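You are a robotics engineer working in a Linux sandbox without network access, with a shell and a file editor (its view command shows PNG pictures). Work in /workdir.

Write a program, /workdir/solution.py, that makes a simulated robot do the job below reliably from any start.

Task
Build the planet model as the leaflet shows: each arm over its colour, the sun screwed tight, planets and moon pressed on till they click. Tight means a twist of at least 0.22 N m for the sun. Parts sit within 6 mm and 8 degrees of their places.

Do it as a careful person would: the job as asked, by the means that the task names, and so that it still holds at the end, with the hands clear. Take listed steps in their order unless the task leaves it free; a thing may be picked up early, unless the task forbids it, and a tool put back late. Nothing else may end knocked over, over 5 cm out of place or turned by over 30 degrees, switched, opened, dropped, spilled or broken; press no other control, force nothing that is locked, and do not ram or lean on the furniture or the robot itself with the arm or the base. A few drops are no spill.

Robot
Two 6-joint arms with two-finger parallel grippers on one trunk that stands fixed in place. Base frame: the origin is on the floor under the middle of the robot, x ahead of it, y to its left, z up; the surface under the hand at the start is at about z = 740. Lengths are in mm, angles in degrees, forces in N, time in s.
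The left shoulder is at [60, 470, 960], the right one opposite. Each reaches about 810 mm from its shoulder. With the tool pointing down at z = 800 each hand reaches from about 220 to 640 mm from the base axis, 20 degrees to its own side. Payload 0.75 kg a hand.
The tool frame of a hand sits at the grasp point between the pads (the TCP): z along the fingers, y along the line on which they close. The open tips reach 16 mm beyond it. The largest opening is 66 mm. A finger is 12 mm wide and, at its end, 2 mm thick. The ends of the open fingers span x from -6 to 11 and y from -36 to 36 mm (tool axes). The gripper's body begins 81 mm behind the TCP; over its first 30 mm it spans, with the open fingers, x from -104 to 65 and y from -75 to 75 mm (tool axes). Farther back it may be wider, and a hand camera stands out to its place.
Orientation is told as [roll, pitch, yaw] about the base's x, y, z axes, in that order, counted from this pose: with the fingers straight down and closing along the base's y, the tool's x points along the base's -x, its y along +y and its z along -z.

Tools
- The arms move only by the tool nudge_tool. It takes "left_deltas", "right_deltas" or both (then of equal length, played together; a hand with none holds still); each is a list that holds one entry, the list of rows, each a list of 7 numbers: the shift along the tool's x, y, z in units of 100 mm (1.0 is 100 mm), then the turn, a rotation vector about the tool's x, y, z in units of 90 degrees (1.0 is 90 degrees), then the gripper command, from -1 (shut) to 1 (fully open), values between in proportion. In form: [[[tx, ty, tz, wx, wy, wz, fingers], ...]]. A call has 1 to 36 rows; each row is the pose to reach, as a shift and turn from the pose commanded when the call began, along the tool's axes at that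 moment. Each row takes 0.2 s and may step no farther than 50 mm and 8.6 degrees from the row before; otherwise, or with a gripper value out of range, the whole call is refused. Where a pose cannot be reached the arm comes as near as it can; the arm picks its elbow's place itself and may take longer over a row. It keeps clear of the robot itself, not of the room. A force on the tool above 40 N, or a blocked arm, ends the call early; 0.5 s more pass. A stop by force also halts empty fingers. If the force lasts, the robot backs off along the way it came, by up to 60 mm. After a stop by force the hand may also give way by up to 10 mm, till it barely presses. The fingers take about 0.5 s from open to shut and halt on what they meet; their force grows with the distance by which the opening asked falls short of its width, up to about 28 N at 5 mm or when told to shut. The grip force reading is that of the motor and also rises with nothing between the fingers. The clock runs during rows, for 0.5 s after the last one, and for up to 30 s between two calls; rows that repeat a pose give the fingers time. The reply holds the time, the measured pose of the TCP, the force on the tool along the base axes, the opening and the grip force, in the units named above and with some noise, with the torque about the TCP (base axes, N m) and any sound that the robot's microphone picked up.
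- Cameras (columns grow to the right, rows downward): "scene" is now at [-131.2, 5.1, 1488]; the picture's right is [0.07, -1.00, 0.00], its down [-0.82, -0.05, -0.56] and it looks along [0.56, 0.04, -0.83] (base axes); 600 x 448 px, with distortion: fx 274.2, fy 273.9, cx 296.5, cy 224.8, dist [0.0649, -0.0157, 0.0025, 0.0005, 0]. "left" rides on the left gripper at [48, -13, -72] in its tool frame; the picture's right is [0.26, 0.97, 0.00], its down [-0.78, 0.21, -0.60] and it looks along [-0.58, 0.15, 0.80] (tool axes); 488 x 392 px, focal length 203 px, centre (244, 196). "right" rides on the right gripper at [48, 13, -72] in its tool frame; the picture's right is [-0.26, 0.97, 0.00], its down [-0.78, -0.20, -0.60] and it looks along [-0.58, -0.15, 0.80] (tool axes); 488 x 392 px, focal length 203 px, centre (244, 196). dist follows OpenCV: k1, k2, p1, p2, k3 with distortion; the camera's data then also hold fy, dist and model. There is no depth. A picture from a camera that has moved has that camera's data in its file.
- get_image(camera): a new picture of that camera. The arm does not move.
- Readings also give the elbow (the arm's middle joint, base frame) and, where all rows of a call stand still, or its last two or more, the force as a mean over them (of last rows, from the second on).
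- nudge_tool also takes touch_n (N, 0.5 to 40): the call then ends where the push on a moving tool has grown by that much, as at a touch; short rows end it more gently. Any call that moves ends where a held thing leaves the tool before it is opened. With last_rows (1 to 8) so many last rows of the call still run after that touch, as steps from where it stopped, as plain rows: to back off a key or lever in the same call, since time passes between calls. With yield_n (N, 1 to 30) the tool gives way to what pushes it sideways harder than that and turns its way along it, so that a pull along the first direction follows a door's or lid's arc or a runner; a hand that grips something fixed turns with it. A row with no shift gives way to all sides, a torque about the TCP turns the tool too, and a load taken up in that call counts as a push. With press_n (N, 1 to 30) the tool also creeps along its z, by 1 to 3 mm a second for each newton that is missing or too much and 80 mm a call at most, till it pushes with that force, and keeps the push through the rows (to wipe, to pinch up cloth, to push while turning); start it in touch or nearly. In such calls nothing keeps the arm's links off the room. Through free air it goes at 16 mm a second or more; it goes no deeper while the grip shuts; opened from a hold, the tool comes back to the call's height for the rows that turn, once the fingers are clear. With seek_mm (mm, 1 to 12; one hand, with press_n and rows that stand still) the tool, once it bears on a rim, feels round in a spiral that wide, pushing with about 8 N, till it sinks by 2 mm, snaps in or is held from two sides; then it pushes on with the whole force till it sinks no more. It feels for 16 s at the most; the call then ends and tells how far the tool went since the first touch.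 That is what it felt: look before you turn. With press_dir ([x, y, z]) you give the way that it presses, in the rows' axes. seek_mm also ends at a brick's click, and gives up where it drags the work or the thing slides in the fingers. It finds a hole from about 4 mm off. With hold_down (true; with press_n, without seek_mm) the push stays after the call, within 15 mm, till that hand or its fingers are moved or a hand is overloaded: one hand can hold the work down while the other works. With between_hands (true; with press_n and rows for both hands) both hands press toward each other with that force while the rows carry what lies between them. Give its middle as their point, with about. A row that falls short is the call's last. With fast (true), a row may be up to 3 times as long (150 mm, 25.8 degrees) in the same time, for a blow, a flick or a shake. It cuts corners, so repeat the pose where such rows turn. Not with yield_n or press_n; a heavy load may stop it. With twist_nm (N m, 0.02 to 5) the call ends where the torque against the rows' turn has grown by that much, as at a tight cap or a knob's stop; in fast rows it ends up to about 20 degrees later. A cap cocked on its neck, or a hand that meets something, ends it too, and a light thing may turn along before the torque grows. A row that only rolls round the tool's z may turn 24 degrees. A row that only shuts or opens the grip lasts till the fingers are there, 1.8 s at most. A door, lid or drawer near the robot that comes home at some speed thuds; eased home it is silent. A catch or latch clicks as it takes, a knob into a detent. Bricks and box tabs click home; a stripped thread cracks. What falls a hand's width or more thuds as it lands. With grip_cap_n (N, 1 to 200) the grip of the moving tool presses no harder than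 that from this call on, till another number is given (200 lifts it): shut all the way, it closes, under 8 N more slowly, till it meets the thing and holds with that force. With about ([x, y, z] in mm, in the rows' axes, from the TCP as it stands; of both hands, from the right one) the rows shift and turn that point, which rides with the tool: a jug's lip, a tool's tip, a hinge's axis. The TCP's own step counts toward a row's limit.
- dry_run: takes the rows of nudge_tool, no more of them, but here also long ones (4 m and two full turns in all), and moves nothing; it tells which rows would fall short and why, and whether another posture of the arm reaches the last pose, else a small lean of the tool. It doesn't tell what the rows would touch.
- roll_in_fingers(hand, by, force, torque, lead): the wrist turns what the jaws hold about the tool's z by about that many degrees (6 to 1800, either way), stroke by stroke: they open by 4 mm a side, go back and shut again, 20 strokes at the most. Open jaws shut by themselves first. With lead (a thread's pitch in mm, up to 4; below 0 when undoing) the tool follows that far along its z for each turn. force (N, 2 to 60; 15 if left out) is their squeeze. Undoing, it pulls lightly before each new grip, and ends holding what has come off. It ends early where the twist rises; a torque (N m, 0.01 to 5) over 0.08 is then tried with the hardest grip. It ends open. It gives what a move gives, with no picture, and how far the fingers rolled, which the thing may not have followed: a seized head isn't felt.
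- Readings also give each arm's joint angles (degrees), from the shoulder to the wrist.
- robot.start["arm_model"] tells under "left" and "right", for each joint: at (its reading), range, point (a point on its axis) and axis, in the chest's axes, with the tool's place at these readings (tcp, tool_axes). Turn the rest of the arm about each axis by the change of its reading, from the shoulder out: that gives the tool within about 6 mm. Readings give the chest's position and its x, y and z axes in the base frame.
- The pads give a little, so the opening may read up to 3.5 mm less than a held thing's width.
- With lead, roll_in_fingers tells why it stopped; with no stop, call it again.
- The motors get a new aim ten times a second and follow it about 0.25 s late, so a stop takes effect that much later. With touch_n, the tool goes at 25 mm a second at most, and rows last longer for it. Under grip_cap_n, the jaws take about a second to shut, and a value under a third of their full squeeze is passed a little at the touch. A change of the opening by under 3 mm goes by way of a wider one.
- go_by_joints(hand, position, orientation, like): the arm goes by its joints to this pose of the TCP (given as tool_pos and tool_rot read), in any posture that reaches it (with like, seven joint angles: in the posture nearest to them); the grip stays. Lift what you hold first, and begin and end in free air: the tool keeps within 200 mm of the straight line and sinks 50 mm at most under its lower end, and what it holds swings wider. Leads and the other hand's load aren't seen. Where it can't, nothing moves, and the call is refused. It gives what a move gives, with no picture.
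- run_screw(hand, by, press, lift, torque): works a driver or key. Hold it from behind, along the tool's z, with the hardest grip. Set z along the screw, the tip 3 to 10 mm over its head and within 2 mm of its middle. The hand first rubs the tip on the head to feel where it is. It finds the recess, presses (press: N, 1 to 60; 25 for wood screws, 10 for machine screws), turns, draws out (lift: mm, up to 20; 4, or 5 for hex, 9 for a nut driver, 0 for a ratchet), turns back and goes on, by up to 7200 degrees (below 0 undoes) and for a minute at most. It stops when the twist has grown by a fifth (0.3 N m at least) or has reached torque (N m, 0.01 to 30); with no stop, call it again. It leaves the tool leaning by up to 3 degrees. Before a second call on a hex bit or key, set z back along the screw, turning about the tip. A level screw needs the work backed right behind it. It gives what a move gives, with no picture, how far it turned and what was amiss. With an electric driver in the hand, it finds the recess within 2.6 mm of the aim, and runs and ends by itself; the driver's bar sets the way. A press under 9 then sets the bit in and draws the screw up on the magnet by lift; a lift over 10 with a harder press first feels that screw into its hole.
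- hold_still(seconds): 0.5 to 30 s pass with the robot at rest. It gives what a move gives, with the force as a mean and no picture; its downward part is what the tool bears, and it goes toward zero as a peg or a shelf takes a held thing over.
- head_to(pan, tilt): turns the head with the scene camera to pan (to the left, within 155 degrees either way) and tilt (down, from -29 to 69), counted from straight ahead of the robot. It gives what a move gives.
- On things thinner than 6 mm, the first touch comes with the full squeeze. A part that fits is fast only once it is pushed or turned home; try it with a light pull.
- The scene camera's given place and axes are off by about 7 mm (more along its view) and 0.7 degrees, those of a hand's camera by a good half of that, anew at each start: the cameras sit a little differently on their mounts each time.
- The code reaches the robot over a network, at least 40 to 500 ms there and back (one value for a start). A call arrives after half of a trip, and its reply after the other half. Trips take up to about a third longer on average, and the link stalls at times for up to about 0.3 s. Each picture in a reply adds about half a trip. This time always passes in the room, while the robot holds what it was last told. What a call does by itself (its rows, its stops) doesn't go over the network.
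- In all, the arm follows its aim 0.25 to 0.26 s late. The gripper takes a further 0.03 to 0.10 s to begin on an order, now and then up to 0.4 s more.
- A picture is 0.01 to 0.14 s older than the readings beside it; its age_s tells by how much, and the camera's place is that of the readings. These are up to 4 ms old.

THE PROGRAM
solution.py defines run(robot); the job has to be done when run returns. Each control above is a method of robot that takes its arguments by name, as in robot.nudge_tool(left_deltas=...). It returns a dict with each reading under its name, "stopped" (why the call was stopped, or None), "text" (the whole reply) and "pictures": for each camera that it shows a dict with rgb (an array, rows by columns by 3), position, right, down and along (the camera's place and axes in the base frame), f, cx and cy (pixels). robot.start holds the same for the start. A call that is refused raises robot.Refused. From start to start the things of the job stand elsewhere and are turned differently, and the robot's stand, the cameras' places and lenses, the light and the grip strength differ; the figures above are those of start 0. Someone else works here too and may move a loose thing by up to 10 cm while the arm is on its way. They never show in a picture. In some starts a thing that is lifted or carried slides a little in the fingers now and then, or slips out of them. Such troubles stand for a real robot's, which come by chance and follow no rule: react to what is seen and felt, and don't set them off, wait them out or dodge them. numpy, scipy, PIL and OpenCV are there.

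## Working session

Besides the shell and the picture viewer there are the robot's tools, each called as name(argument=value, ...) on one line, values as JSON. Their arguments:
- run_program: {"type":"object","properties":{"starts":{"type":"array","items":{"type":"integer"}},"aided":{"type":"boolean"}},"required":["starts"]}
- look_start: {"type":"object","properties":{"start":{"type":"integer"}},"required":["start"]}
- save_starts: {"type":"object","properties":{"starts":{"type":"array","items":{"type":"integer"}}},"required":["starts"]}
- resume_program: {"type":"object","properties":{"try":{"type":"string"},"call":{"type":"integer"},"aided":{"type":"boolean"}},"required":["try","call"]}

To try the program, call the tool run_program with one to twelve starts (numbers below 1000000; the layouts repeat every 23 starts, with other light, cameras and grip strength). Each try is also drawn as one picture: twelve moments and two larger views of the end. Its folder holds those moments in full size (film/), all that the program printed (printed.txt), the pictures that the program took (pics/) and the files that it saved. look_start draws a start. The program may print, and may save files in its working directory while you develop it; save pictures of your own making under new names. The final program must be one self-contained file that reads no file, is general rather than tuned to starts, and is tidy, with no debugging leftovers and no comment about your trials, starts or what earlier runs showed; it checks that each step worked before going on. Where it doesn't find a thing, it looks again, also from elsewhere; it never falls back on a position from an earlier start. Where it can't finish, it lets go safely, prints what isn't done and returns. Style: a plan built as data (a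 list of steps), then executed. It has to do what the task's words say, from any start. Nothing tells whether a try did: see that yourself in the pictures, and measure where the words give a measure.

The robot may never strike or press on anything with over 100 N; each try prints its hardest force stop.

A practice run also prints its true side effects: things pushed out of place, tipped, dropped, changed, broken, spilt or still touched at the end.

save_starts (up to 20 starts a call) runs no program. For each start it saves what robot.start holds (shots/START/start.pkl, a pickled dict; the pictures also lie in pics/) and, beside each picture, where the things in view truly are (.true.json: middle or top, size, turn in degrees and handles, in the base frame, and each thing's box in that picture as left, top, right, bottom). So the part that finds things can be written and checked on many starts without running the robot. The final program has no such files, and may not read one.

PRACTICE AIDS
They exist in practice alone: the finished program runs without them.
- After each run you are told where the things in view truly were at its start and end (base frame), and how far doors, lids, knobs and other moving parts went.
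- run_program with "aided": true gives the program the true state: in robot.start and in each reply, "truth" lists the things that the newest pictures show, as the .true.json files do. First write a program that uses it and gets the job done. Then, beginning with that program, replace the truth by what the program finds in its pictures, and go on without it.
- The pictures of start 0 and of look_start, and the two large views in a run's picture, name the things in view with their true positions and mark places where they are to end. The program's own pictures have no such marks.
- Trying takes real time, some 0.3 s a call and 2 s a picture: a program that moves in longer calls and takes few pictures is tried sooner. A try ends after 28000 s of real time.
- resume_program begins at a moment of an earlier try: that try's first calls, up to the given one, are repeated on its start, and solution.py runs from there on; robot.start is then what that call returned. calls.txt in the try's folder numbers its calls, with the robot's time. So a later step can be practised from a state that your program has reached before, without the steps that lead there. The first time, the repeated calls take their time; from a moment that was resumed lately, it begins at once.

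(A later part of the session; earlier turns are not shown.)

```bash
cd /workdir; cat src/55_sight.py
```

```text
# ------------------------------------------------------------ seeing a part
# A paint is a few clusters of (redness, warmth, brightness): their middles, then their spreads.

PAINTS = {
    'wood': [(.121, .45, 4.8, .024, .05, .22), (.149, .52, 4.4, .023, .06, .35)],
    'yellow': [(-.048, .80, 4.9, .035, .12, .23), (-.114, 1.16, 4.4, .042, .15, .40)],
    'orange': [(.273, .60, 4.7, .034, .10, .23), (.270, .77, 4.5, .033, .08, .30),
               (.317, .94, 4.0, .052, .15, .31)],
    'red': [(.827, .53, 3.9, .132, .12, .34), (.729, .27, 4.5, .150, .06, .24)],
    'blue': [(-.065, -.03, 4.5, .177, .19, .46), (-.198, -.32, 4.4, .080, .06, .31)],
    'green': [(-.387, .44, 4.7, .070, .06, .25), (-.333, .57, 4.2, .160, .09, .31)],
    'grey': [(.096, .26, 4.2, .026, .07, .30), (.058, .12, 4.7, .018, .04, .26)],
    'white': [(.060, .19, 5.1, .017, .04, .24), (.079, .32, 4.5, .026, .06, .25)],
    'cream': [(.041, .35, 5.1, .015, .04, .25)],
    'brass': [(.020, .85, 4.5, .053, .11, .40), (.012, 1.46, 3.6, .055, .20, .23)],
    'gold': [(-.126, 1.46, 4.5, .098, .37, .42), (-.405, 2.32, 4.2, .100, .24, .25)],
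    'night': [(.063, -.18, 4.2, .028, .08, .21)],
}
TRAITS = np.array([[1, 0, 1 / 3], [-1.35, 1, 1 / 3], [.35, -1, 1 / 3]], 'f4')
CLUSTERS = np.vstack(list(PAINTS.values()))
CLUSTER_PAINT = np.array([name for name, clusters in PAINTS.items() for _ in clusters])
LOOK_ALIKE = ({'grey', 'white', 'cream'}, {'yellow', 'brass', 'gold'})


def likeness(rgb, paint):
    """From -1 for what is surely not this paint to 1 for what surely is."""
    traits = np.log(rgb + 6) @ TRAITS
    middles, weights = CLUSTERS[:, :3], 1 / (2.6 * CLUSTERS[:, 3:] ** 2)
    density = (np.concatenate([traits, -traits * traits], -1) @ np.c_[2 * weights * middles, weights].T.astype('f4')
               - ((weights * middles ** 2).sum(1) + np.log(CLUSTERS[:, 3:]).sum(1)).astype('f4'))
    kin = next((group for group in LOOK_ALIKE if paint in group), {paint})
    handicap = np.array([99 if name in kin else 2 * (name != 'wood') for name in CLUSTER_PAINT], 'f4')
    other = np.maximum((density - handicap).max(-1), -1)
    return np.tanh((density[..., CLUSTER_PAINT == paint].max(-1) - other) / 3)


def silhouettes(view, solids, pose):
    """For each solid in front of the camera: the corners of its outline, in space and in the picture."""
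    eye, shapes = pose.inverse()(view.pose.p), []
    for solid in solids:
        if np.isscalar(solid):
            near = min(solid / norm(eye), .9)
            solid = rim(solid * np.sqrt(1 - near ** 2), solid * near, 40) @ aligning(EZ, unit(eye)).T
        local = view.pose.inverse()(pose(solid))
        if local[:, 2].min() > 12:
            uv = local[:, :2] / local[:, 2:] * view.focal + view.centre
            order = cv2.convexHull(uv.astype('f4'), returnPoints=False)[:, 0]
            shapes.append((solid[order], uv[order], local[order, 2]))
    return shapes


def outline(view, part, pose):
    """Visible points of a part's outline: their places on it, outward normals, and which rim its bore."""
    shapes = silhouettes(view, part.solids, pose)
    bored = part.hole is not None and pose.inverse()(view.pose.p)[2] > part.hole[0, 2] + 20
    bores = silhouettes(view, [part.hole], pose) if bored else []
    rows = [np.zeros((0, 6))]
    for k, (corners, uv, depth) in enumerate(shapes + bores):
        sides = np.roll(uv, -1, 0) - uv
        lengths = norm(sides, axis=1)
        ends = np.cumsum(lengths)
        at = np.linspace(0, ends[-1], int(np.clip(ends[-1] / 2.5, 8, 70)), endpoint=False)
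        i = np.minimum(np.searchsorted(ends, at, 'right'), len(uv) - 1)
        j, share = (i + 1) % len(uv), 1 - (ends[i] - at) / np.maximum(lengths[i], 1e-6)
        spots = uv[i] + sides[i] * share[:, None]
        share = share * depth[i] / (share * depth[i] + (1 - share) * depth[j])
        points = corners[i] + (corners[j] - corners[i]) * share[:, None]
        keep, bore = view.shows(pose(points)), k >= len(shapes)
        for other in shapes[:k] + shapes[k + 1:] if not bore else []:
            normals = unit(np.roll(other[1], -1, 0) - other[1])[:, ::-1] * [1, -1]
            keep &= ((spots[:, None] - other[1]) * normals).sum(2).max(1) > 1.5
        normals = unit(sides[i])[:, ::-1] * ([-1, 1] if bore else [1, -1])
        rows.append(np.c_[points, normals, np.full(len(at), bore)][keep])
    rows = np.vstack(rows)
    return rows[:, :3], rows[:, 3:5], rows[:, 5] > 0


def own_colours(view, part, pose):
    """A likeness learnt from what the picture shows on the part and round about it."""
    mask = np.zeros(view.free.shape, 'u1')
    for solids, value in ((part.solids, 1), ([part.hole] * (part.kind == 'ring'), 0)):
        for _, uv, _ in silhouettes(view, solids, pose):
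            cv2.fillConvexPoly(mask, (uv * 8).astype('i4'), value, shift=3)
    inside, outside = (cv2.distanceTransform(area, cv2.DIST_L2, 3) for area in (mask, 1 - mask))
    samples = [np.log(view.raw[area & (view.free > 0)] * view.gain + 8)
               for area in ((inside > 2.5) & (inside < 12), (outside > 4) & (outside < 14))]
    if min(map(len, samples)) < 20:
        return None
    trees = [KDTree(colours[::1 + len(colours) // 400] @ TRAITS * [3, 2, 1]) for colours in samples]

    def judge(rgb):
        own, other = (tree.query(np.log(rgb + 8) @ TRAITS * [3, 2, 1], 12)[0].mean(-1) for tree in trees)
        return np.tanh(np.log((other + .03) / (own + .03)))
    return judge


def trace_part(view, part, pose, reach, judge):
    """Looks for the part's edge within reach (mm) of its outline: points, normals, offsets, success."""
    points, normals, bore = outline(view, part, pose)
    if not len(points):
        return points, normals, np.zeros(0), bore
    width = np.clip(round(reach * view.focal[0] / norm(pose.p - view.pose.p)), 2, 14)
    steps, row = np.arange(-width - 3, width + 3.01, .5), np.arange(len(points))[:, None]
    lines = view.project(pose(points))[:, None] + normals[:, None] * steps[:, None]
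    strip = sum(view.colours(lines + normals[:, None, ::-1] * [k, -k]) for k in (-.8, 0, .8)) / 3
    level = judge(strip) if judge else likeness(strip, part.paint)
    level = np.where(bore[:, None], 3 * np.log(strip.sum(2) + 20), level)
    level[sample(view.free, lines, cv2.INTER_NEAREST) == 0] = np.nan
    step = sum(level[:, 6 - k:-6 - k] - level[:, 6 + k:len(steps) - 6 + k] for k in (2, 4, 6)) / 3
    step = np.nan_to_num(step) * (1 - .3 * (steps[6:-6] / width) ** 2)
    window = step.argmax(1)[:, None] + np.arange(3, 10)
    sharp = (norm(strip[row, window + 1] - strip[row, window - 1], axis=2) + 1e-3) ** 4
    return points, normals, (sharp * steps[window]).sum(1) / sharp.sum(1), step.max(1) > .6


OUTLINE_BIAS = .4       # pixels by which a whole outline may seem wider or narrower than it is


def refit(part, pose, views, spread, reaches=(7, 4, 2, 1.2), judge=None, axes=np.eye(3)):
    """Fits a part's pose to its outline; spread tells how far it may shift along the axes, and turn.

    Returns the pose and the share of its visible outline that agrees with the pictures.
    """
    scale, start = np.r_[spread[:3], rad(spread[3:])], pose
    x, agreement = np.zeros(6), 0

    def placed(x):
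        return Pose(start.p + axes @ (x * scale)[:3], turn((x * scale)[3:]) @ start.R)

    for reach in reaches:
        slopes, gaps, count = [], [], 12
        for view in views:
            points, normals, offsets, good = trace_part(view, part, pose, reach, judge)
            here = view.project(pose(points[good]))
            slopes.append(np.transpose([((view.project(placed(x + d / 100)(points[good])) - here)
                                         * normals[good]).sum(1) * 100 for d in np.eye(6)]))
            gaps.append(offsets[good])
            count += len(points)
        if sum(map(len, gaps)) < 8:
            return start, 0
        gaps, change = np.concatenate(gaps), np.zeros(7)
        slopes = np.c_[np.vstack(slopes), np.full(len(gaps), OUTLINE_BIAS)]
        for size in np.geomspace(2 * reach, .5 + reach / 6, 6):
            weighted = slopes.T / (1 + ((gaps - slopes @ change) / size) ** 2) ** 2 * 40 / (40 + len(gaps))
            change = np.linalg.solve(weighted @ slopes + np.eye(7), weighted @ gaps - np.r_[x, 0])
        x = x + change[:6]
        pose, agreement = placed(x), (abs(gaps - slopes @ change) < 1.1).sum() / count
    return pose, agreement


def fit_held(part, held, view, doubt):
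    """Fits a part in the fingers, in the tool's frame: where it was, or where it has slid to.

    It may be turned by about doubt degrees.  One picture tells little of how far away it is.
    """
    view, fall = view.riding(view.tool), aligning(EZ, unit(view.tool.R[2] * [-1, 0, -1]))
    fits, ray = [], aligning(EZ, unit(held.p - view.pose.p))
    for pose in (held, refit(part, held, [view], [2, .5, 5, doubt, 10, doubt], (8, 6, 4, 2), None, fall)[0]):
        for _ in range(2):
            pose, merit = refit(part, pose, [view], [1.5, .8, .25, doubt, 1 + doubt, doubt], (3, 2, 1.2),
                                own_colours(view, part, pose), ray)
        fits.append((pose, merit))
    pose, merit = fits[int(fits[1][1] > fits[0][1] + .08)]
    if part.banded and merit > .3:
        axis = band_axis(part, pose.p, [view])
        if abs(axis @ pose.R[:, 2]) < np.cos(rad(2.5)):
            pose = Pose(pose.p, aligning(pose.R[:, 2], axis * np.sign(axis @ pose.R[:, 2])) @ pose.R)
    return pose, merit


def pin_edges(view, top):
    """Points on the outline of a pin's rod, stud and flange, and the outline's direction there."""
    across = unit(np.cross(top - view.pose.p, EZ))
    rows = [(side * radius, 0, z, 0, 0, 1) for side in (-1, 1)
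            for radius, heights in ((2.9, np.arange(-45, -13, 1.5)), (2, np.arange(-5, -1, .7))) for z in heights]
    rows += [(x, y, -STUD - 1.2 * (y < 0), -y, x, 0) for x, y, _ in rim(4.6, 0, 30) if y < 0 or abs(x) > 2.3]
    rows = np.reshape(rows, (-1, 2, 3)) @ [across, np.cross(EZ, across), EZ]
    return top + rows[:, 0], rows[:, 1]


def find_pin(views, top, reach):
    """Where the top of a bright metal pin is, and how well its edges stand out from what is near."""
    def strength(shifts, flange):
        total = 0
        for view in views:
            points, along = pin_edges(view, top)
            across = .6 * unit(view.project(points + along / 10) - view.project(points))[:, ::-1] * [1, -1]
            uv = view.project(points + shifts[:, None])
            step = norm(np.log(view.colours(uv + across) + 20) - np.log(view.colours(uv - across) + 20), axis=2)
            weights = np.where(along[:, 2], 1, flange)
            total += np.tanh(step / .25) @ (view.shows(points) * weights) / weights.sum()
        return total / len(views)

    coarse = table_grid(-reach, reach + .1, -reach, reach + .1, .5, 0).reshape(-1, 3)
    about = strength(coarse, 3) - .015 * norm(coarse, axis=1)
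    fine = coarse[about.argmax()] + np.mgrid[-1:1.1:.2, -1:1.1:.2, -1:1.1:.25].reshape(3, -1).T
    close = strength(fine, 1) - .02 * fine[:, 2] ** 2
    return top + fine[close.argmax()], about.max() - np.median(about)


WORK_AREA = (220, 880, -660, 660)


def best_views(views, part, pose, count=4):
    """The views that show the most of a part, from nearest."""
    points = pose(np.vstack([part.spots, rim(part.radius, 0, 8)]))
    merits = np.array([view.shows(points).mean() ** 2 / norm(pose.p - view.pose.p) for view in views])
    return [views[i] for i in np.argsort(-merits)[:count] if merits[i] > .45 * merits.max() > 0]


def overhead(views, grid, measure):
    """The mean of measure(view, pixels) over a level grid, the nearer views counting more."""
    total, weights = np.zeros(grid.shape[:2], 'f4'), np.full(grid.shape[:2], .03, 'f4')
    for view in views:
        coarse = grid[::8, ::8]
        rows, columns = np.nonzero(view.shows(coarse) & (norm(coarse - view.pose.p, axis=2) < 460))
        if len(rows):
            patch = np.s_[8 * rows.min():8 * rows.max() + 8, 8 * columns.min():8 * columns.max() + 8]
            distance = norm(grid[patch] - view.pose.p, axis=2)
            weight = view.shows(grid[patch]) * (view.pose.p[2] - grid[0, 0, 2]) * 200 ** 2 / distance ** 3
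            total[patch] += weight * measure(view, view.project(grid[patch]))
            weights[patch] += weight
    return total / weights


def best_matches(evidence, grid, stencils, count):
    """The best places and yaws for some stencils, given as (yaw, picture) and centred on the origin."""
    scores = np.array([cv2.filter2D(evidence, -1, stencil, borderType=cv2.BORDER_REPLICATE)
                       for _, stencil in stencils])
    score, found = scores.max(0), []
    for _ in range(count):
        at = np.unravel_index(score.argmax(), score.shape)
        found.append(Pose(grid[at], rot_z(stencils[scores[(..., *at)].argmax()][0])))
        score[norm(grid - grid[at], axis=2) < 14] = -9
    return found


def footprint(part, yaw):
    """A stencil of 2 mm cells: plus on the part as seen from above, minus on a band about it."""
    shapes = [rim(part.radius, 0)] if part.foot else [solid @ rot_z(yaw).T for solid in part.solids]
    half = int(max(norm(shape[:, :2], axis=1).max() for shape in shapes) / 2) + 12
    inside = np.zeros((2 * half + 1,) * 2, 'u1')
    for shape in shapes:
        cv2.fillConvexPoly(inside, cv2.convexHull(np.round(shape[:, :2] / 2 + half).astype('i4')), 1)
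    away = 2 * cv2.distanceTransform(1 - inside, cv2.DIST_L2, 5)
    band = (away > 2 + part.radius / 4) & (away < 7 + part.radius / 2)
    if part.kind == 'ring':
        cv2.circle(inside, (half, half), 8, 0, -1)
    return (inside / inside.sum() - band / band.sum()).astype('f4')


def guesses(part, views, area, ground, taken):
    """Likely poses of a part in an area of the table, away from the balls that are taken."""
    height = {'arm': 7, 'collar': 11, 'ring': 17}.get(part.kind, part.foot)
    grid = table_grid(*area, 2, TABLE + height)
    grid[ground(grid) > TABLE + RING_STAND + 2] += EZ * FACE
    evidence = overhead(views, grid, lambda view, uv: likeness(view.colours(uv), part.paint) + 1)
    for x, y, _, radius in taken:
        at = np.round((np.array([x, y]) - grid[0, 0, :2]) / 2).astype(int)
        cv2.circle(evidence, at.tolist(), int(radius / 2 + 2), 0, -1)
    yaws = rad(np.arange(0, 360, 4)) if part.kind == 'arm' else [0]
    found = best_matches(evidence, grid, [(yaw, footprint(part, yaw)) for yaw in yaws], 5)
    return [pose - EZ * {'arm': 4, 'collar': 8, 'ring': 2}.get(part.kind, 0) for pose in found]


def band_axis(part, centre, views):
    """The axis of a banded ball, up to its sign: the direction that is square to all the bands."""
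    disc, bands = table_grid(-.8, .81, -.8, .81, .04, 0), []
    depth = np.sqrt(np.maximum(1 - (disc ** 2).sum(2), 0))
    for view in views:
        points = centre + part.radius * (disc + EZ * depth[..., None]) @ aligning(EZ, unit(view.pose.p - centre)).T
        red, green, _ = np.log(view.colours(view.project(points)) + 6).transpose(2, 0, 1)
        paling, steps = np.gradient(cv2.GaussianBlur(green - red, (0, 0), .7)), np.gradient(points, axis=(0, 1))
        along = steps[1] * paling[0][..., None] - steps[0] * paling[1][..., None]
        bands.append(along[cv2.erode((view.shows(points) & (depth > .55)).astype('u1'), np.ones((3, 3))) > 0])
    bands, weights = np.vstack(bands), 1
    for _ in range(6):
        axis = np.linalg.eigh(bands.T * weights @ bands)[1][:, 0]
        weights = 1 / (1 + (unit(bands) @ axis / .2) ** 2)
    return axis


def painted(view, part, pose):
    """How much of a ball's paint shows where its socket and ledge would stick out, in pixels."""
    mask = np.zeros(view.free.shape, 'u1')
    for solids, value in ((part.solids[1:], 1), (part.solids[:1], 0)):
        for _, uv, _ in silhouettes(view, solids, pose):
            cv2.fillConvexPoly(mask, (uv * 8).astype('i4'), value, shift=3)
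    return likeness(view.raw[(mask & view.free) > 0] * view.gain, part.paint).sum()


def ball_turns(part, centre, views):
    """Likely rotations of a ball, by its bands or by where its socket shows: (rotation, doubt, bonus)."""
    def gain(R):
        return sum(painted(view, part, Pose(centre, R)) for view in views)

    if part.banded:
        axis = band_axis(part, centre, views)
        groups = [([aligning(EZ, EZ if way[2] > .99 else way)], 0, .04 * (way[2] < -.2)) for way in (axis, -axis)]
    else:
        loose = [rot_y(tilt) for tilt in np.arange(Pose(R=part.rests[0]).tilt + .3, np.pi, .3)]
        groups = [([rot_z(yaw) @ R for yaw in rad(np.arange(0, 360, step)) for R in tilts], doubt, cost)
                  for tilts, step, doubt, cost in ((part.rests, 10, 1.5, 0), (loose, 20, 8, .05))]
    upright = gain(np.eye(3))
    for rotations, doubt, cost in groups:
        R = max(rotations, key=gain)
        yield R, doubt, .03 * np.tanh((gain(R) - upright) / 20 - 1) * (R[2, 2] < 1) - cost


def other_poses(part, pose, views, ground):
    """Other ways in which a part that was fitted at a pose may rest: (pose, doubt of its tilt, bonus)."""
    middle = EZ * (0 if part.foot else part.hole[0, 2] / 2)

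    def resting(R, centre=pose(middle)):
        height = np.median(ground(centre + rim(part.radius / 2, 0, 8))) - part.bottom(Pose(-R @ middle, R))
        ray = sum(unit(view.pose.p - centre) for view in views)
        return Pose(centre + ray * np.clip((height - centre[2]) / ray[2], -20, 20) - R @ middle, R)

    upright = resting(rot_z(pose.yaw))
    if not part.banded and (pose.tilt > .05 or abs(upright.p[2] - pose.p[2]) > 3):
        yield upright, 0, 0
    if part.foot:
        for R, doubt, bonus in ball_turns(part, pose.p, views):
            yield resting(R), doubt, bonus
            if part.radius < 9 and doubt < 2:
                yield resting(rot_z(np.pi) @ R, pose.p - SOCKET * R[:, 2]), doubt, bonus
    else:
        yield pose, 8, -.08
        for yaw, R in product([pose.yaw] if part.kind == 'arm' else rad(np.arange(0, 360, 45)), part.rests):
            yield resting(rot_z(yaw) @ R), 2, -.05


def examine(part, guess, views, ground, rise=5.):
    """Fits a part that rests on the ground, about rise off a guess; returns its pose and how well it fits."""
    def judged(pose, merit):
        floors, bottom = ground(pose.p + rim(part.radius / 2, 0, 8)), part.bottom(pose)
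        slack = 2 + (part.kind == 'ring') * RING_STAND * (pose.tilt > .1)
        return pose, merit - np.clip(.03 * (max(floors.min() - bottom, bottom - floors.max()) - slack), 0, .3)

    views, shift = best_views(views, part, guess), [10, 10, rise]
    if not views:
        return guess, 0
    yawing = 8 * (part.kind == 'arm' or guess.tilt > .3)
    first = pose, merit = judged(*refit(part, guess, views, shift + [0, 0, yawing], (9, 6, 4, 2, 1.2)))
    if merit > .1:
        merit *= not part.banded
        for other, doubt, bonus in other_poses(part, first[0], views, ground):
            turning = [doubt, doubt, 15 if doubt or part.kind == 'arm' else 0]
            other, fit = judged(*refit(part, other, views, shift + turning, (6, 4, 2, 1.2)))
            if fit + bonus > merit:
                pose, merit = other, fit + bonus
            if merit > .85:
                break
    if part.kind != 'arm':
        pose = Pose(pose.p, aligning(guess.R[:, 2], pose.R[:, 2]) @ guess.R)
    return pose, merit


def find_boards(views):
    """The poses of the two parts boards, by their rims and their paler wood."""
    def ridges(view, uv):
        light = np.log(view.colours(uv).sum(2) + 20)
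        return np.minimum(abs(cv2.GaussianBlur(light, (0, 0), .7) - cv2.GaussianBlur(light, (0, 0), 2.5)), .06)

    grid, poses = table_grid(*WORK_AREA, 2, TABLE + BOARD), []
    evidence, cells = overhead(views, grid, ridges), table_grid(-160, 161, -160, 161, 2, 0)
    for (size, _), side in zip(BOARDS, (1, -1)):
        stencils = []
        for yaw in rad(np.arange(-10, 10.1)):
            out = (abs(cells @ rot_z(yaw))[..., :2] - size).max(2)
            edge, beside = abs(out + 2) < 5, (abs(out + 2) > 8) & (abs(out + 2) < 16)
            stencils.append((yaw, (edge / edge.sum() - beside / beside.sum()).astype('f4')))
        poses += best_matches(evidence * (side * grid[..., 1] > 0), grid, stencils, 1)
    return [pose - EZ * BOARD for pose in poses]


def board_ground(poses):
    ground = Floor()
    for pose, ((x, y), _) in zip(poses, BOARDS):
        for grown, height in ((1, BOARD_RIM), (-7, BOARD)):
            ground.lay(pose(box((-x - grown, x + grown), (-y - grown, y + grown), (height,))))
    ground.lay(poses[1](rim(16, RING_STAND)))
    return ground
```

```bash
cd /workdir; cat src/60_holds.py src/70_shop.py src/90_plan.py
```

```text
# ------------------------------------------------------ ways to hold a part

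SPINS = [Pose(R=rot_z(a)) for a in rad(np.arange(0, 360, 15))]


@dataclass
class Hold:
    """The tool's pose in a part's frame, the width that it grips and its opening on the way in."""
    tool: Pose
    width: float
    opening: float
    cost: float = 0
    deeper: float = 0       # how much farther down the fingers go, unless they touch the ground first

    def spun(self, spin):
        return replace(self, tool=spin @ self.tool)


def hold_at(point, azimuth, lean, overlap, width, play, cost, middle=PAD_MIDDLE):
    R = leaning(azimuth, lean)
    return Hold(Pose(point - R @ [middle, 0, TIP - overlap], R), width, min(width + play, FULL_OPENING), cost)


def clears_socket(part, hold):
    x, y, z = hold.tool.inverse()(part.balls[1, :3])
    return depth_outside(np.array([x, abs(y) - part.radius, z]), FINGER[0]) > part.balls[1, 3] + 1


def holds(part, for_fitting, tight):
    """Groups of holds; those of a group differ only by a spin that leaves the part's shape as it is.

    Tight holds are shallower and open less, for parts in narrow places.
    """
    groups, play = [], 9 if tight else 14
    steepest = 76 if for_fitting else max(deg(part.pose.tilt) + (12 if part.kind == 'arm' else 45), 76)
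    for lean in rad(np.arange(-45 * part.lying, steepest, 3.75 if tight else 7.5)):
        cost, overlap = (lean / .7) ** 2, max(5 * np.tan(np.pi / 4 - abs(lean) / 2), 1.5)
        sideways = np.clip((lean - rad(60)) / rad(30), 0, 1.3) * part.lying
        if part.kind == 'arm':
            azimuths = (30, 150, -30, -150) + (90, -90) * (tight and not for_fitting)
            height = 8 + (3 + 1.5 * sideways) * tight
            groups += [[hold_at(EZ * height, azimuth, lean, overlap, HUB_FLATS, play, cost)]
                       for azimuth in rad(azimuths)]
            continue
        if part.kind == 'collar':
            hold = hold_at(EZ * (9 + (3 - 3 * sideways) * tight), 0, lean, overlap + 1 + sideways, 22, play, cost)
        elif part.kind == 'ring' and tight:
            corner = 5 * np.clip(lean / .6, -1, 1)
            overlap = (abs(corner) - 5) * abs(np.tan(lean))
            hold = replace(hold_at(EZ * 2.5, 0, lean, overlap, 58, play, 6 * cost, PAD_MIDDLE + corner), deeper=4.5)
        elif part.kind == 'ring':
            hold = hold_at(EZ * 2, 0, lean, 5, 58, play, cost)
        elif part.kind == 'sun':
            if for_fitting and lean > 0:
                continue
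            hold = hold_at(np.zeros(3), 0, lean, 9, 50, play + 2, cost, 0 if for_fitting else PAD_MIDDLE)
        else:
            overlap = min(8, part.radius - 2) * (.5 if tight else .75 if part.lying else 1)
            width = 2 * max(part.radius, *(solid[:, 0].max() for solid in part.solids[1:]))
            hold = hold_at(np.zeros(3), 0, lean, overlap, width, play, (2 * lean - .6) ** 2 * for_fitting,
                           PAD_MIDDLE + 2.5 * (tight and lean > .7))
        groups.append([hold.spun(spin) for spin in SPINS])
        if tight and part.lying and part.foot and lean < rad(76):
            level = [other.spun(Pose(R=part.pose.R.T)) for other in groups[-1]]
            groups.append([other for other in level if clears_socket(part, other)])
    return groups


def effort(arm, room, tool, opening, rises=(0, 12, 30, 60)):
    """How awkward it is to come down to a tool pose; infinite where the arm cannot."""
    qs = [arm.reach(tool)]
    if qs[0] is None:
        return np.inf
    floor, things = room.hand_gaps(tool, opening)
    for rise in rises[1:]:
        if min(floor, things - 1) < .5 or arm.reach(tool + EZ * rise) is None:
            return np.inf
        things = min(things, room.hand_gaps(tool + EZ * rise, opening)[1])
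    low = min(floor, (tool(BODY_POINTS)[:, 2] - room.floor(tool(BODY_POINTS))).min() / 4)
    q = qs[0]
    return (np.inf if min(low, things - 1) < .5 else
            6 / things + .7 / low + (q[3] / 1.1) ** 2 + (.38 / q[4]) ** 3 + (q[5] / 2.4) ** 4
            + max(arm.stretch(tool) - WRIST_REACH, 0) / 2 + 4 * max(deg(q[1]) - 67.5, 0) ** 2)


def cheapest(options):
    return min(options, key=lambda option: option[0], default=(np.inf, None))


def best_target(arm, room, part, hold, targets):
    """The best of some (cost, pose) for a held part; a round one that is to stand may be spun."""
    poses = [(cost, pose @ spin) for cost, pose in targets
             for spin in (SPINS[:1] if part.kind == 'arm' or pose.tilt > .3 else SPINS)]
    return cheapest((cost + effort(arm, room, pose @ hold.tool, hold.width + 8), pose) for cost, pose in poses)


def plan_transfer(arms, room, part, targets, for_fitting, tight):
    """The best (cost, arm, hold, target) to take a part from where it is to one of some (cost, pose)."""
    plans = []
    for arm in arms:
        for group in holds(part, for_fitting, tight):
            cost, hold = cheapest((effort(arm, room, part.pose @ hold.tool, hold.opening), hold) for hold in group)
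            if cost < np.inf:
                more, target = best_target(arm, room, part, hold, targets(arm))
                plans.append((cost + more + hold.cost, arm, hold, target))
    return cheapest(plans)


# ----------------------------------------------------------- the work place

PARKED = {'left': rad([10, -25, 115, 0, 85, 0]), 'right': rad([-10, -25, 115, 0, 85, 0])}
SURVEY = ((660, 70), (660, 260), (660, 450), (480, 480), (480, 280), (300, 480), (300, 280), (320, 60))
DECK = (box((0, 183), (-800, 800), (838,)), box((0, 168), (350, 800), (1000,)), box((0, 168), (-800, -350), (1000,)))
GOOD_FIT = .45


class Workshop:
    """What is known of the table, and the moves and looks that keep it so."""

    def __init__(self, robot):
        self.robot = robot
        self.arms = [Arm(robot, side) for side in SHOULDER]
        self.parts = make_parts()
        self.dial = None
        self.ground = self.boards = Floor()     # with and without the dial, once that stands at its site
        self.clutter = self.ground.height + 125
        self.pegs = np.zeros((0, 4))
        self.views, self.sightings, self.dial_places = [], [], []
        self.working = None
        self.missed = set()

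    # ---- moving

    def room(self, without=None):
        floor = self.ground.under(self.clutter)
        floor.lay(self.dial(rim(102, 0, 40)))
        for block in DECK:
            floor.lay(block)
        balls = [self.pegs] + [part.placed_balls() for part in self.parts.values()
                               if part.pose and part is not without]
        if without is not self.dial:
            balls.append(self.dial.carry(beads(EZ * 10, EZ * (STUD_TOP - 5), 5.8)))
        return Room(floor, np.vstack(balls + [[[0, 0, 0, 1]]]))

    def travel(self, arm, goal, hold=2):
        """Takes a hand, with what it holds, over everything to a joint vector."""
        if self.working not in (None, arm):
            self.park()
        self.working = arm
        balls = arm.load.placed_balls(arm.held) if arm.load else None
        for stop in [PARKED[arm.side]] * arm.lost + [goal]:
            legs = self.room(arm.load).route(arm, arm.q, stop, max(arm.opening, arm.width), balls)
            arm.follow(legs, hold=hold, step=30 if arm.load else 44)
            if arm.lost:
                arm.resume()
        astray = abs(arm.q - goal)[:4].max()
        arm.lost = bool(astray > rad(12) or astray > rad(2.5) and norm(arm.tool.p - arm.forward(goal).p) > 18)
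        if arm.lost:
            raise Trouble(f'the {arm.side} hand did not get where it was sent')

    def park(self):
        if self.working:
            self.travel(self.working, PARKED[self.working.side], hold=0)
            self.working = None

    # ---- looking

    def vantages(self, arm, at, distances, leans, swings=(0,), rolls=(0,)):
        """Free joint vectors from which the hand's camera looks at a point."""
        room, toward = self.room(), bearing(at - arm.base.p)
        turns = [leaning(toward + swing, lean) @ rot_z(roll)
                 for lean in rad(leans) for swing in rad(swings) for roll in rad(rolls)]
        qs = [arm.reach(Pose(at - R @ [20, 0, distance], R), True) for distance in distances for R in turns]
        return [q for q in qs if q is not None and room.clearance(arm, q, FULL_OPENING) > 25]

    def look(self, arm, q):
        if not arm.load:
            arm.opening = FULL_OPENING
        self.travel(arm, q)
        return self.review(arm.view())

    def review(self, view):
        """Notes the loose parts in whose place a view shows bare wood."""
        for part in self.parts.values():
            if part.pose and not part.fitted and part is not view.arm.load:
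                spots = part.pose(part.spots)
                points = spots[view.shows(spots) & (norm(spots - view.pose.p, axis=1) < 330)]
                colours = view.colours(view.project(points)[None])[0] if len(points) else np.zeros((0, 3))
                bare = (likeness(colours, 'wood') > .2) & (likeness(colours, part.paint) < -.8)
                if bare.sum() > .4 * len(spots) and bare.mean() > .7:
                    log('missed', part.name, truth_gap(self, part))
                    self.missed.add(part)
        return view

    def find_dial(self):
        """Finds the dial with the head's camera, and the big things about it."""
        for pan, tilt in ((0, 48), (15, 56), (-15, 56), (0, 64)):
            self.robot.head_to(pan=pan, tilt=tilt)
            scene = View(self.robot.get_image(camera='scene')['pictures']['scene'])
            dial, match = spot_dial(scene, [500, 0], 260, rad(np.arange(0, 360, 8)))
            if match > .55:
                self.dial, _ = fit_dial(scene, dial, True)
                return scene
        raise Trouble('the star dial is not to be seen')

    def sight_dial(self, arm, count, distances):
        """Looks at the dial from very different postures, as sightings for the calibration."""
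        options = self.vantages(arm, self.dial.p, distances, (0, 12, 25, 40, 55), (-50, -25, 0, 25, 50),
                                range(-150, 151, 50))
        chosen = [min(options, key=lambda q: norm((q - arm.q) * JOINT_SCALE))]
        while len(chosen) < count:
            chosen.append(max(options, key=lambda q: min(norm((q - c) * [1, 1, 1, .6, 1, .5]) for c in chosen)))
        for q in sorted(chosen, key=lambda q: q[5]):
            view = self.look(arm, q)
            self.views.append(view)
            dial, _ = spot_dial(view, self.dial.p, 130, self.dial.yaw + rad(np.arange(-12, 13, 4)))
            dial, agreeing = fit_dial(view, dial, False)
            if agreeing > 100:
                self.sightings.append((view, view.pose.inverse() @ dial, len(self.dial_places) - 1))

    def recalibrate(self):
        """Calibrates on all sightings; those of the dial's last place are dropped if they disagree."""
        places, gaps = calibrate(self.arms, self.sightings, self.dial_places)
        log('calibrated', len(gaps), np.sort(gaps)[-4:], places[-1].p, deg(places[-1].yaw))
        if (gaps > 3).sum() > 2 or gaps.max() > 15:
            self.sightings = [sighting for sighting in self.sightings if sighting[2] < len(places) - 1]
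            self.dial_places = calibrate(self.arms, self.sightings, self.dial_places[:-1])[0]
            raise Trouble('the dial has moved while it was looked at')
        self.dial_places, self.dial = places, places[-1]
        for view in self.views:
            view.locate()

    def sweep(self, arm):
        """Looks over the arm's half of the table."""
        for x, y in SURVEY:
            at = np.array([x, y if arm.side == 'left' else -y, TABLE + 10])
            options = (q for lean in range(0, 61, 12) for q in self.vantages(arm, at, (160, 220, 280), (lean,)))
            q = next(options, None)
            if q is not None:
                self.views.append(self.look(arm, q))

    def look_alikes(self, part):
        """Balls over what might pass for a part: all the dial till it stands at its site, then one arrow."""
        if self.ground(self.dial.p) < TABLE + FACE - 5:
            return [[*self.dial.p, 98]]
        paint = 'yellow' if part.paint in LOOK_ALIKE[1] else 'grey' if part.paint in LOOK_ALIKE[0] else part.paint
        arrow = self.dial @ Pose(R=rot_z(ARROWS.index(paint) * np.pi / 3))
        return arrow.carry([[0, 0, 0, 20], [45, 0, 0, 8], [60, 0, 0, 3]])

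    def identify(self, wanted, views, area=WORK_AREA):
        """Finds these parts in some views; where two would share a place, the better fit has it."""
        for part in wanted:
            part.pose = None
        for batch in ([p for p in wanted if p.kind == 'arm'], [p for p in wanted if p.kind != 'arm']):
            known = [p.placed_balls()[p.balls[:, 2] < 8] for p in self.parts.values() if p.pose]
            fits = [(*examine(part, guess, views, self.ground), part) for part in batch
                    for guess in guesses(part, views, area, self.ground, np.vstack([self.look_alikes(part)] + known))]
            for pose, merit, part in sorted(fits, key=lambda fit: -fit[1]):
                if merit > .35 and not part.pose and all(
                        norm(pose.p - other.pose.p) > .8 * (part.radius + other.radius)
                        for other in self.parts.values() if other.pose):
                    part.pose = pose
                    log('found', part.name, pose.p, deg([pose.yaw, pose.tilt]), round(merit, 2), truth_gap(self, part))

    def survey(self):
        for arm in self.arms:
            arm.follow([PARKED[arm.side]])
        scene = self.find_dial()
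        self.clutter = np.maximum(self.clutter, clutter_heights(scene, self.ground, self.dial))
        self.views, self.sightings, self.dial_places, seen = [], [], [self.dial], self.dial
        for arm in self.arms:
            self.sight_dial(arm, 9, (160, 220, 280))
            self.sweep(arm)
        self.park()
        self.find_dial()
        log('dial again', self.dial.p - seen.p, deg(wrap(self.dial.yaw - seen.yaw)))
        if norm(self.dial.p - seen.p) > 8 or abs(wrap(self.dial.yaw - seen.yaw)) > rad(4):
            raise Trouble('the dial has moved while it was looked at')
        self.recalibrate()
        scene.pose = self.dial @ seen.inverse() @ scene.pose
        boards = find_boards(self.views)
        self.ground = self.boards = board_ground(boards)
        self.pegs = np.vstack([pose.carry(pegs) for pose, (_, pegs) in zip(boards, BOARDS)])
        self.identify(list(self.parts.values()), self.views)
        self.missed.clear()
        self.clutter = clutter_heights(scene, self.ground, self.dial)
        for part in self.parts.values():
            self.trim_clutter(part)

    def trim_clutter(self, part):
        """What the head's camera took for clutter close to a part is the part itself."""
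        if part.pose:
            grid = self.ground.grid[..., :2]
            away = np.min([norm(grid - ball[:2], axis=2) - ball[3] for ball in part.placed_balls()[::3]], 0)
            self.clutter = np.minimum(self.clutter, TABLE + np.maximum(away - 28, 0) ** 1.3)

    def search(self, part):
        """Looks for a part that is not where it was: round that place first, then everywhere."""
        last = part.pose.p if part.pose else None
        if last is not None:
            arm, views = min(self.arms, key=lambda arm: norm(arm.base.p - last)), []
            for spot in [np.zeros(3), *rim(85, 0, 5)]:
                at = np.array([*(last + spot)[:2], TABLE + 10])
                options = (q for lean in range(0, 61, 12) for q in self.vantages(arm, at, (160, 220, 280), (lean,)))
                views += [self.look(arm, q) for q in islice(options, 1)]
            self.identify([part], views, (last[0] - 220, last[0] + 220, last[1] - 220, last[1] + 220))
        if not part.pose:
            self.views = []
            for arm in self.arms:
                self.sweep(arm)
            self.identify([part], self.views)
        self.missed.discard(part)
        if not part.pose:
            raise Trouble(f'the {part.name} is not to be found')
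        self.trim_clutter(part)

    def find_missed(self):
        for part in [part for part in self.parts.values() if part in self.missed]:
            self.search(part)

    def side_view(self, arm, part, tool):
        """A view of a part from above and beside the tool pose that is to grip it."""
        room, options = self.room(), []
        points = part.pose(np.vstack([part.spots, rim(part.radius + 8, 0, 8)]))
        for shift in np.vstack([rim(55, 65, 8), rim(35, 85, 8), [[0, 0, 60]]]):
            q, preview = arm.reach(tool + shift, True), copy(arm.last_view)
            if q is not None and room.clearance(arm, q, FULL_OPENING) > 12:
                preview.pose = (tool + shift) @ arm.mount
                rays = unit(np.array([preview.pose.p, (tool @ arm.mount).p + EZ * 25]) - part.pose.p)
                options.append((-preview.shows(points).mean() ** 2 * (.1 + norm(rays[0] - rays[1])), q))
        return [self.look(arm, cheapest(options)[1])] if options else []


# ------------------------------------------------------------------ the plan

PLANETS = [('green planet', 'green'), ('grey planet', 'grey'), ('white moon', 'blue', 1), ('blue planet', 'blue'),
           ('yellow planet', 'yellow'), ('orange planet', 'orange'), ('red planet', 'red')]
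# A step that finds its part already fitted checks it by sight.
PLAN = [
    ('find the dial and the parts', Builder.survey, ()),
    ("clear the dial's way", Builder.clear_the_way, ()),
    ('slide the dial within reach', Builder.slide_dial, ()),
    *((f'put on the {colour} arm', Builder.thread_on, (colour + ' arm', level, colour))
      for level, colour in enumerate(('yellow', 'orange', 'red', 'blue', 'green', 'grey'))),
    ('put on the brass collar', Builder.thread_on, ('brass collar', 6)),
    ('screw the sun tight', Builder.screw_on, ('sun',)),
    *((f'press on the {planet[0]}', Builder.press_on, planet) for planet in PLANETS),
    ('lay the ring on the yellow planet', Builder.lay_on, ('planet ring', 'yellow planet')),
    *((f'see that the {planet[0]} is still on', Builder.press_on, planet)
      for planet in PLANETS if planet[0] != 'yellow planet'),
    ('see that the ring is still on', Builder.lay_on, ('planet ring', 'yellow planet')),
    ('take the hands clear', Builder.park, ()),
]
ATTEMPTS = 5


def attempt(builder, words, action, arguments=()):
    try:
        action(builder, *arguments)
    except Exception as trouble:
        print(f'While trying to {words}: {trouble}.')
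        log('TROUBLE', trouble, 'call', builder.robot.n, '' if isinstance(trouble, Trouble) else 'EXC ' + __import__('traceback').format_exc())
        return False
    return True


def carry_out(builder, *step):
    """Tries a step until it has worked, freeing the hand in between; tells whether it has."""
    for _ in range(ATTEMPTS):
        if attempt(builder, *step):
            return True
        if not any(attempt(builder, 'free the hand', Builder.recover) for _ in range(ATTEMPTS)):
            break
    return False


def run(robot, builder=None, first=0):
    builder = builder or Builder(robot)
    for k, step in list(enumerate(PLAN))[first:]:
        if not carry_out(builder, *step):
            print('Not done: ' + '; '.join(words for words, _, _ in PLAN[k:-1]) + '.')
            carry_out(builder, *PLAN[-1])
            return
        checkpoint(builder, f'step {k}')
    print('Not sure: ' + '; '.join(builder.doubts) + '.' if builder.doubts else 'The planet model is built.')
```

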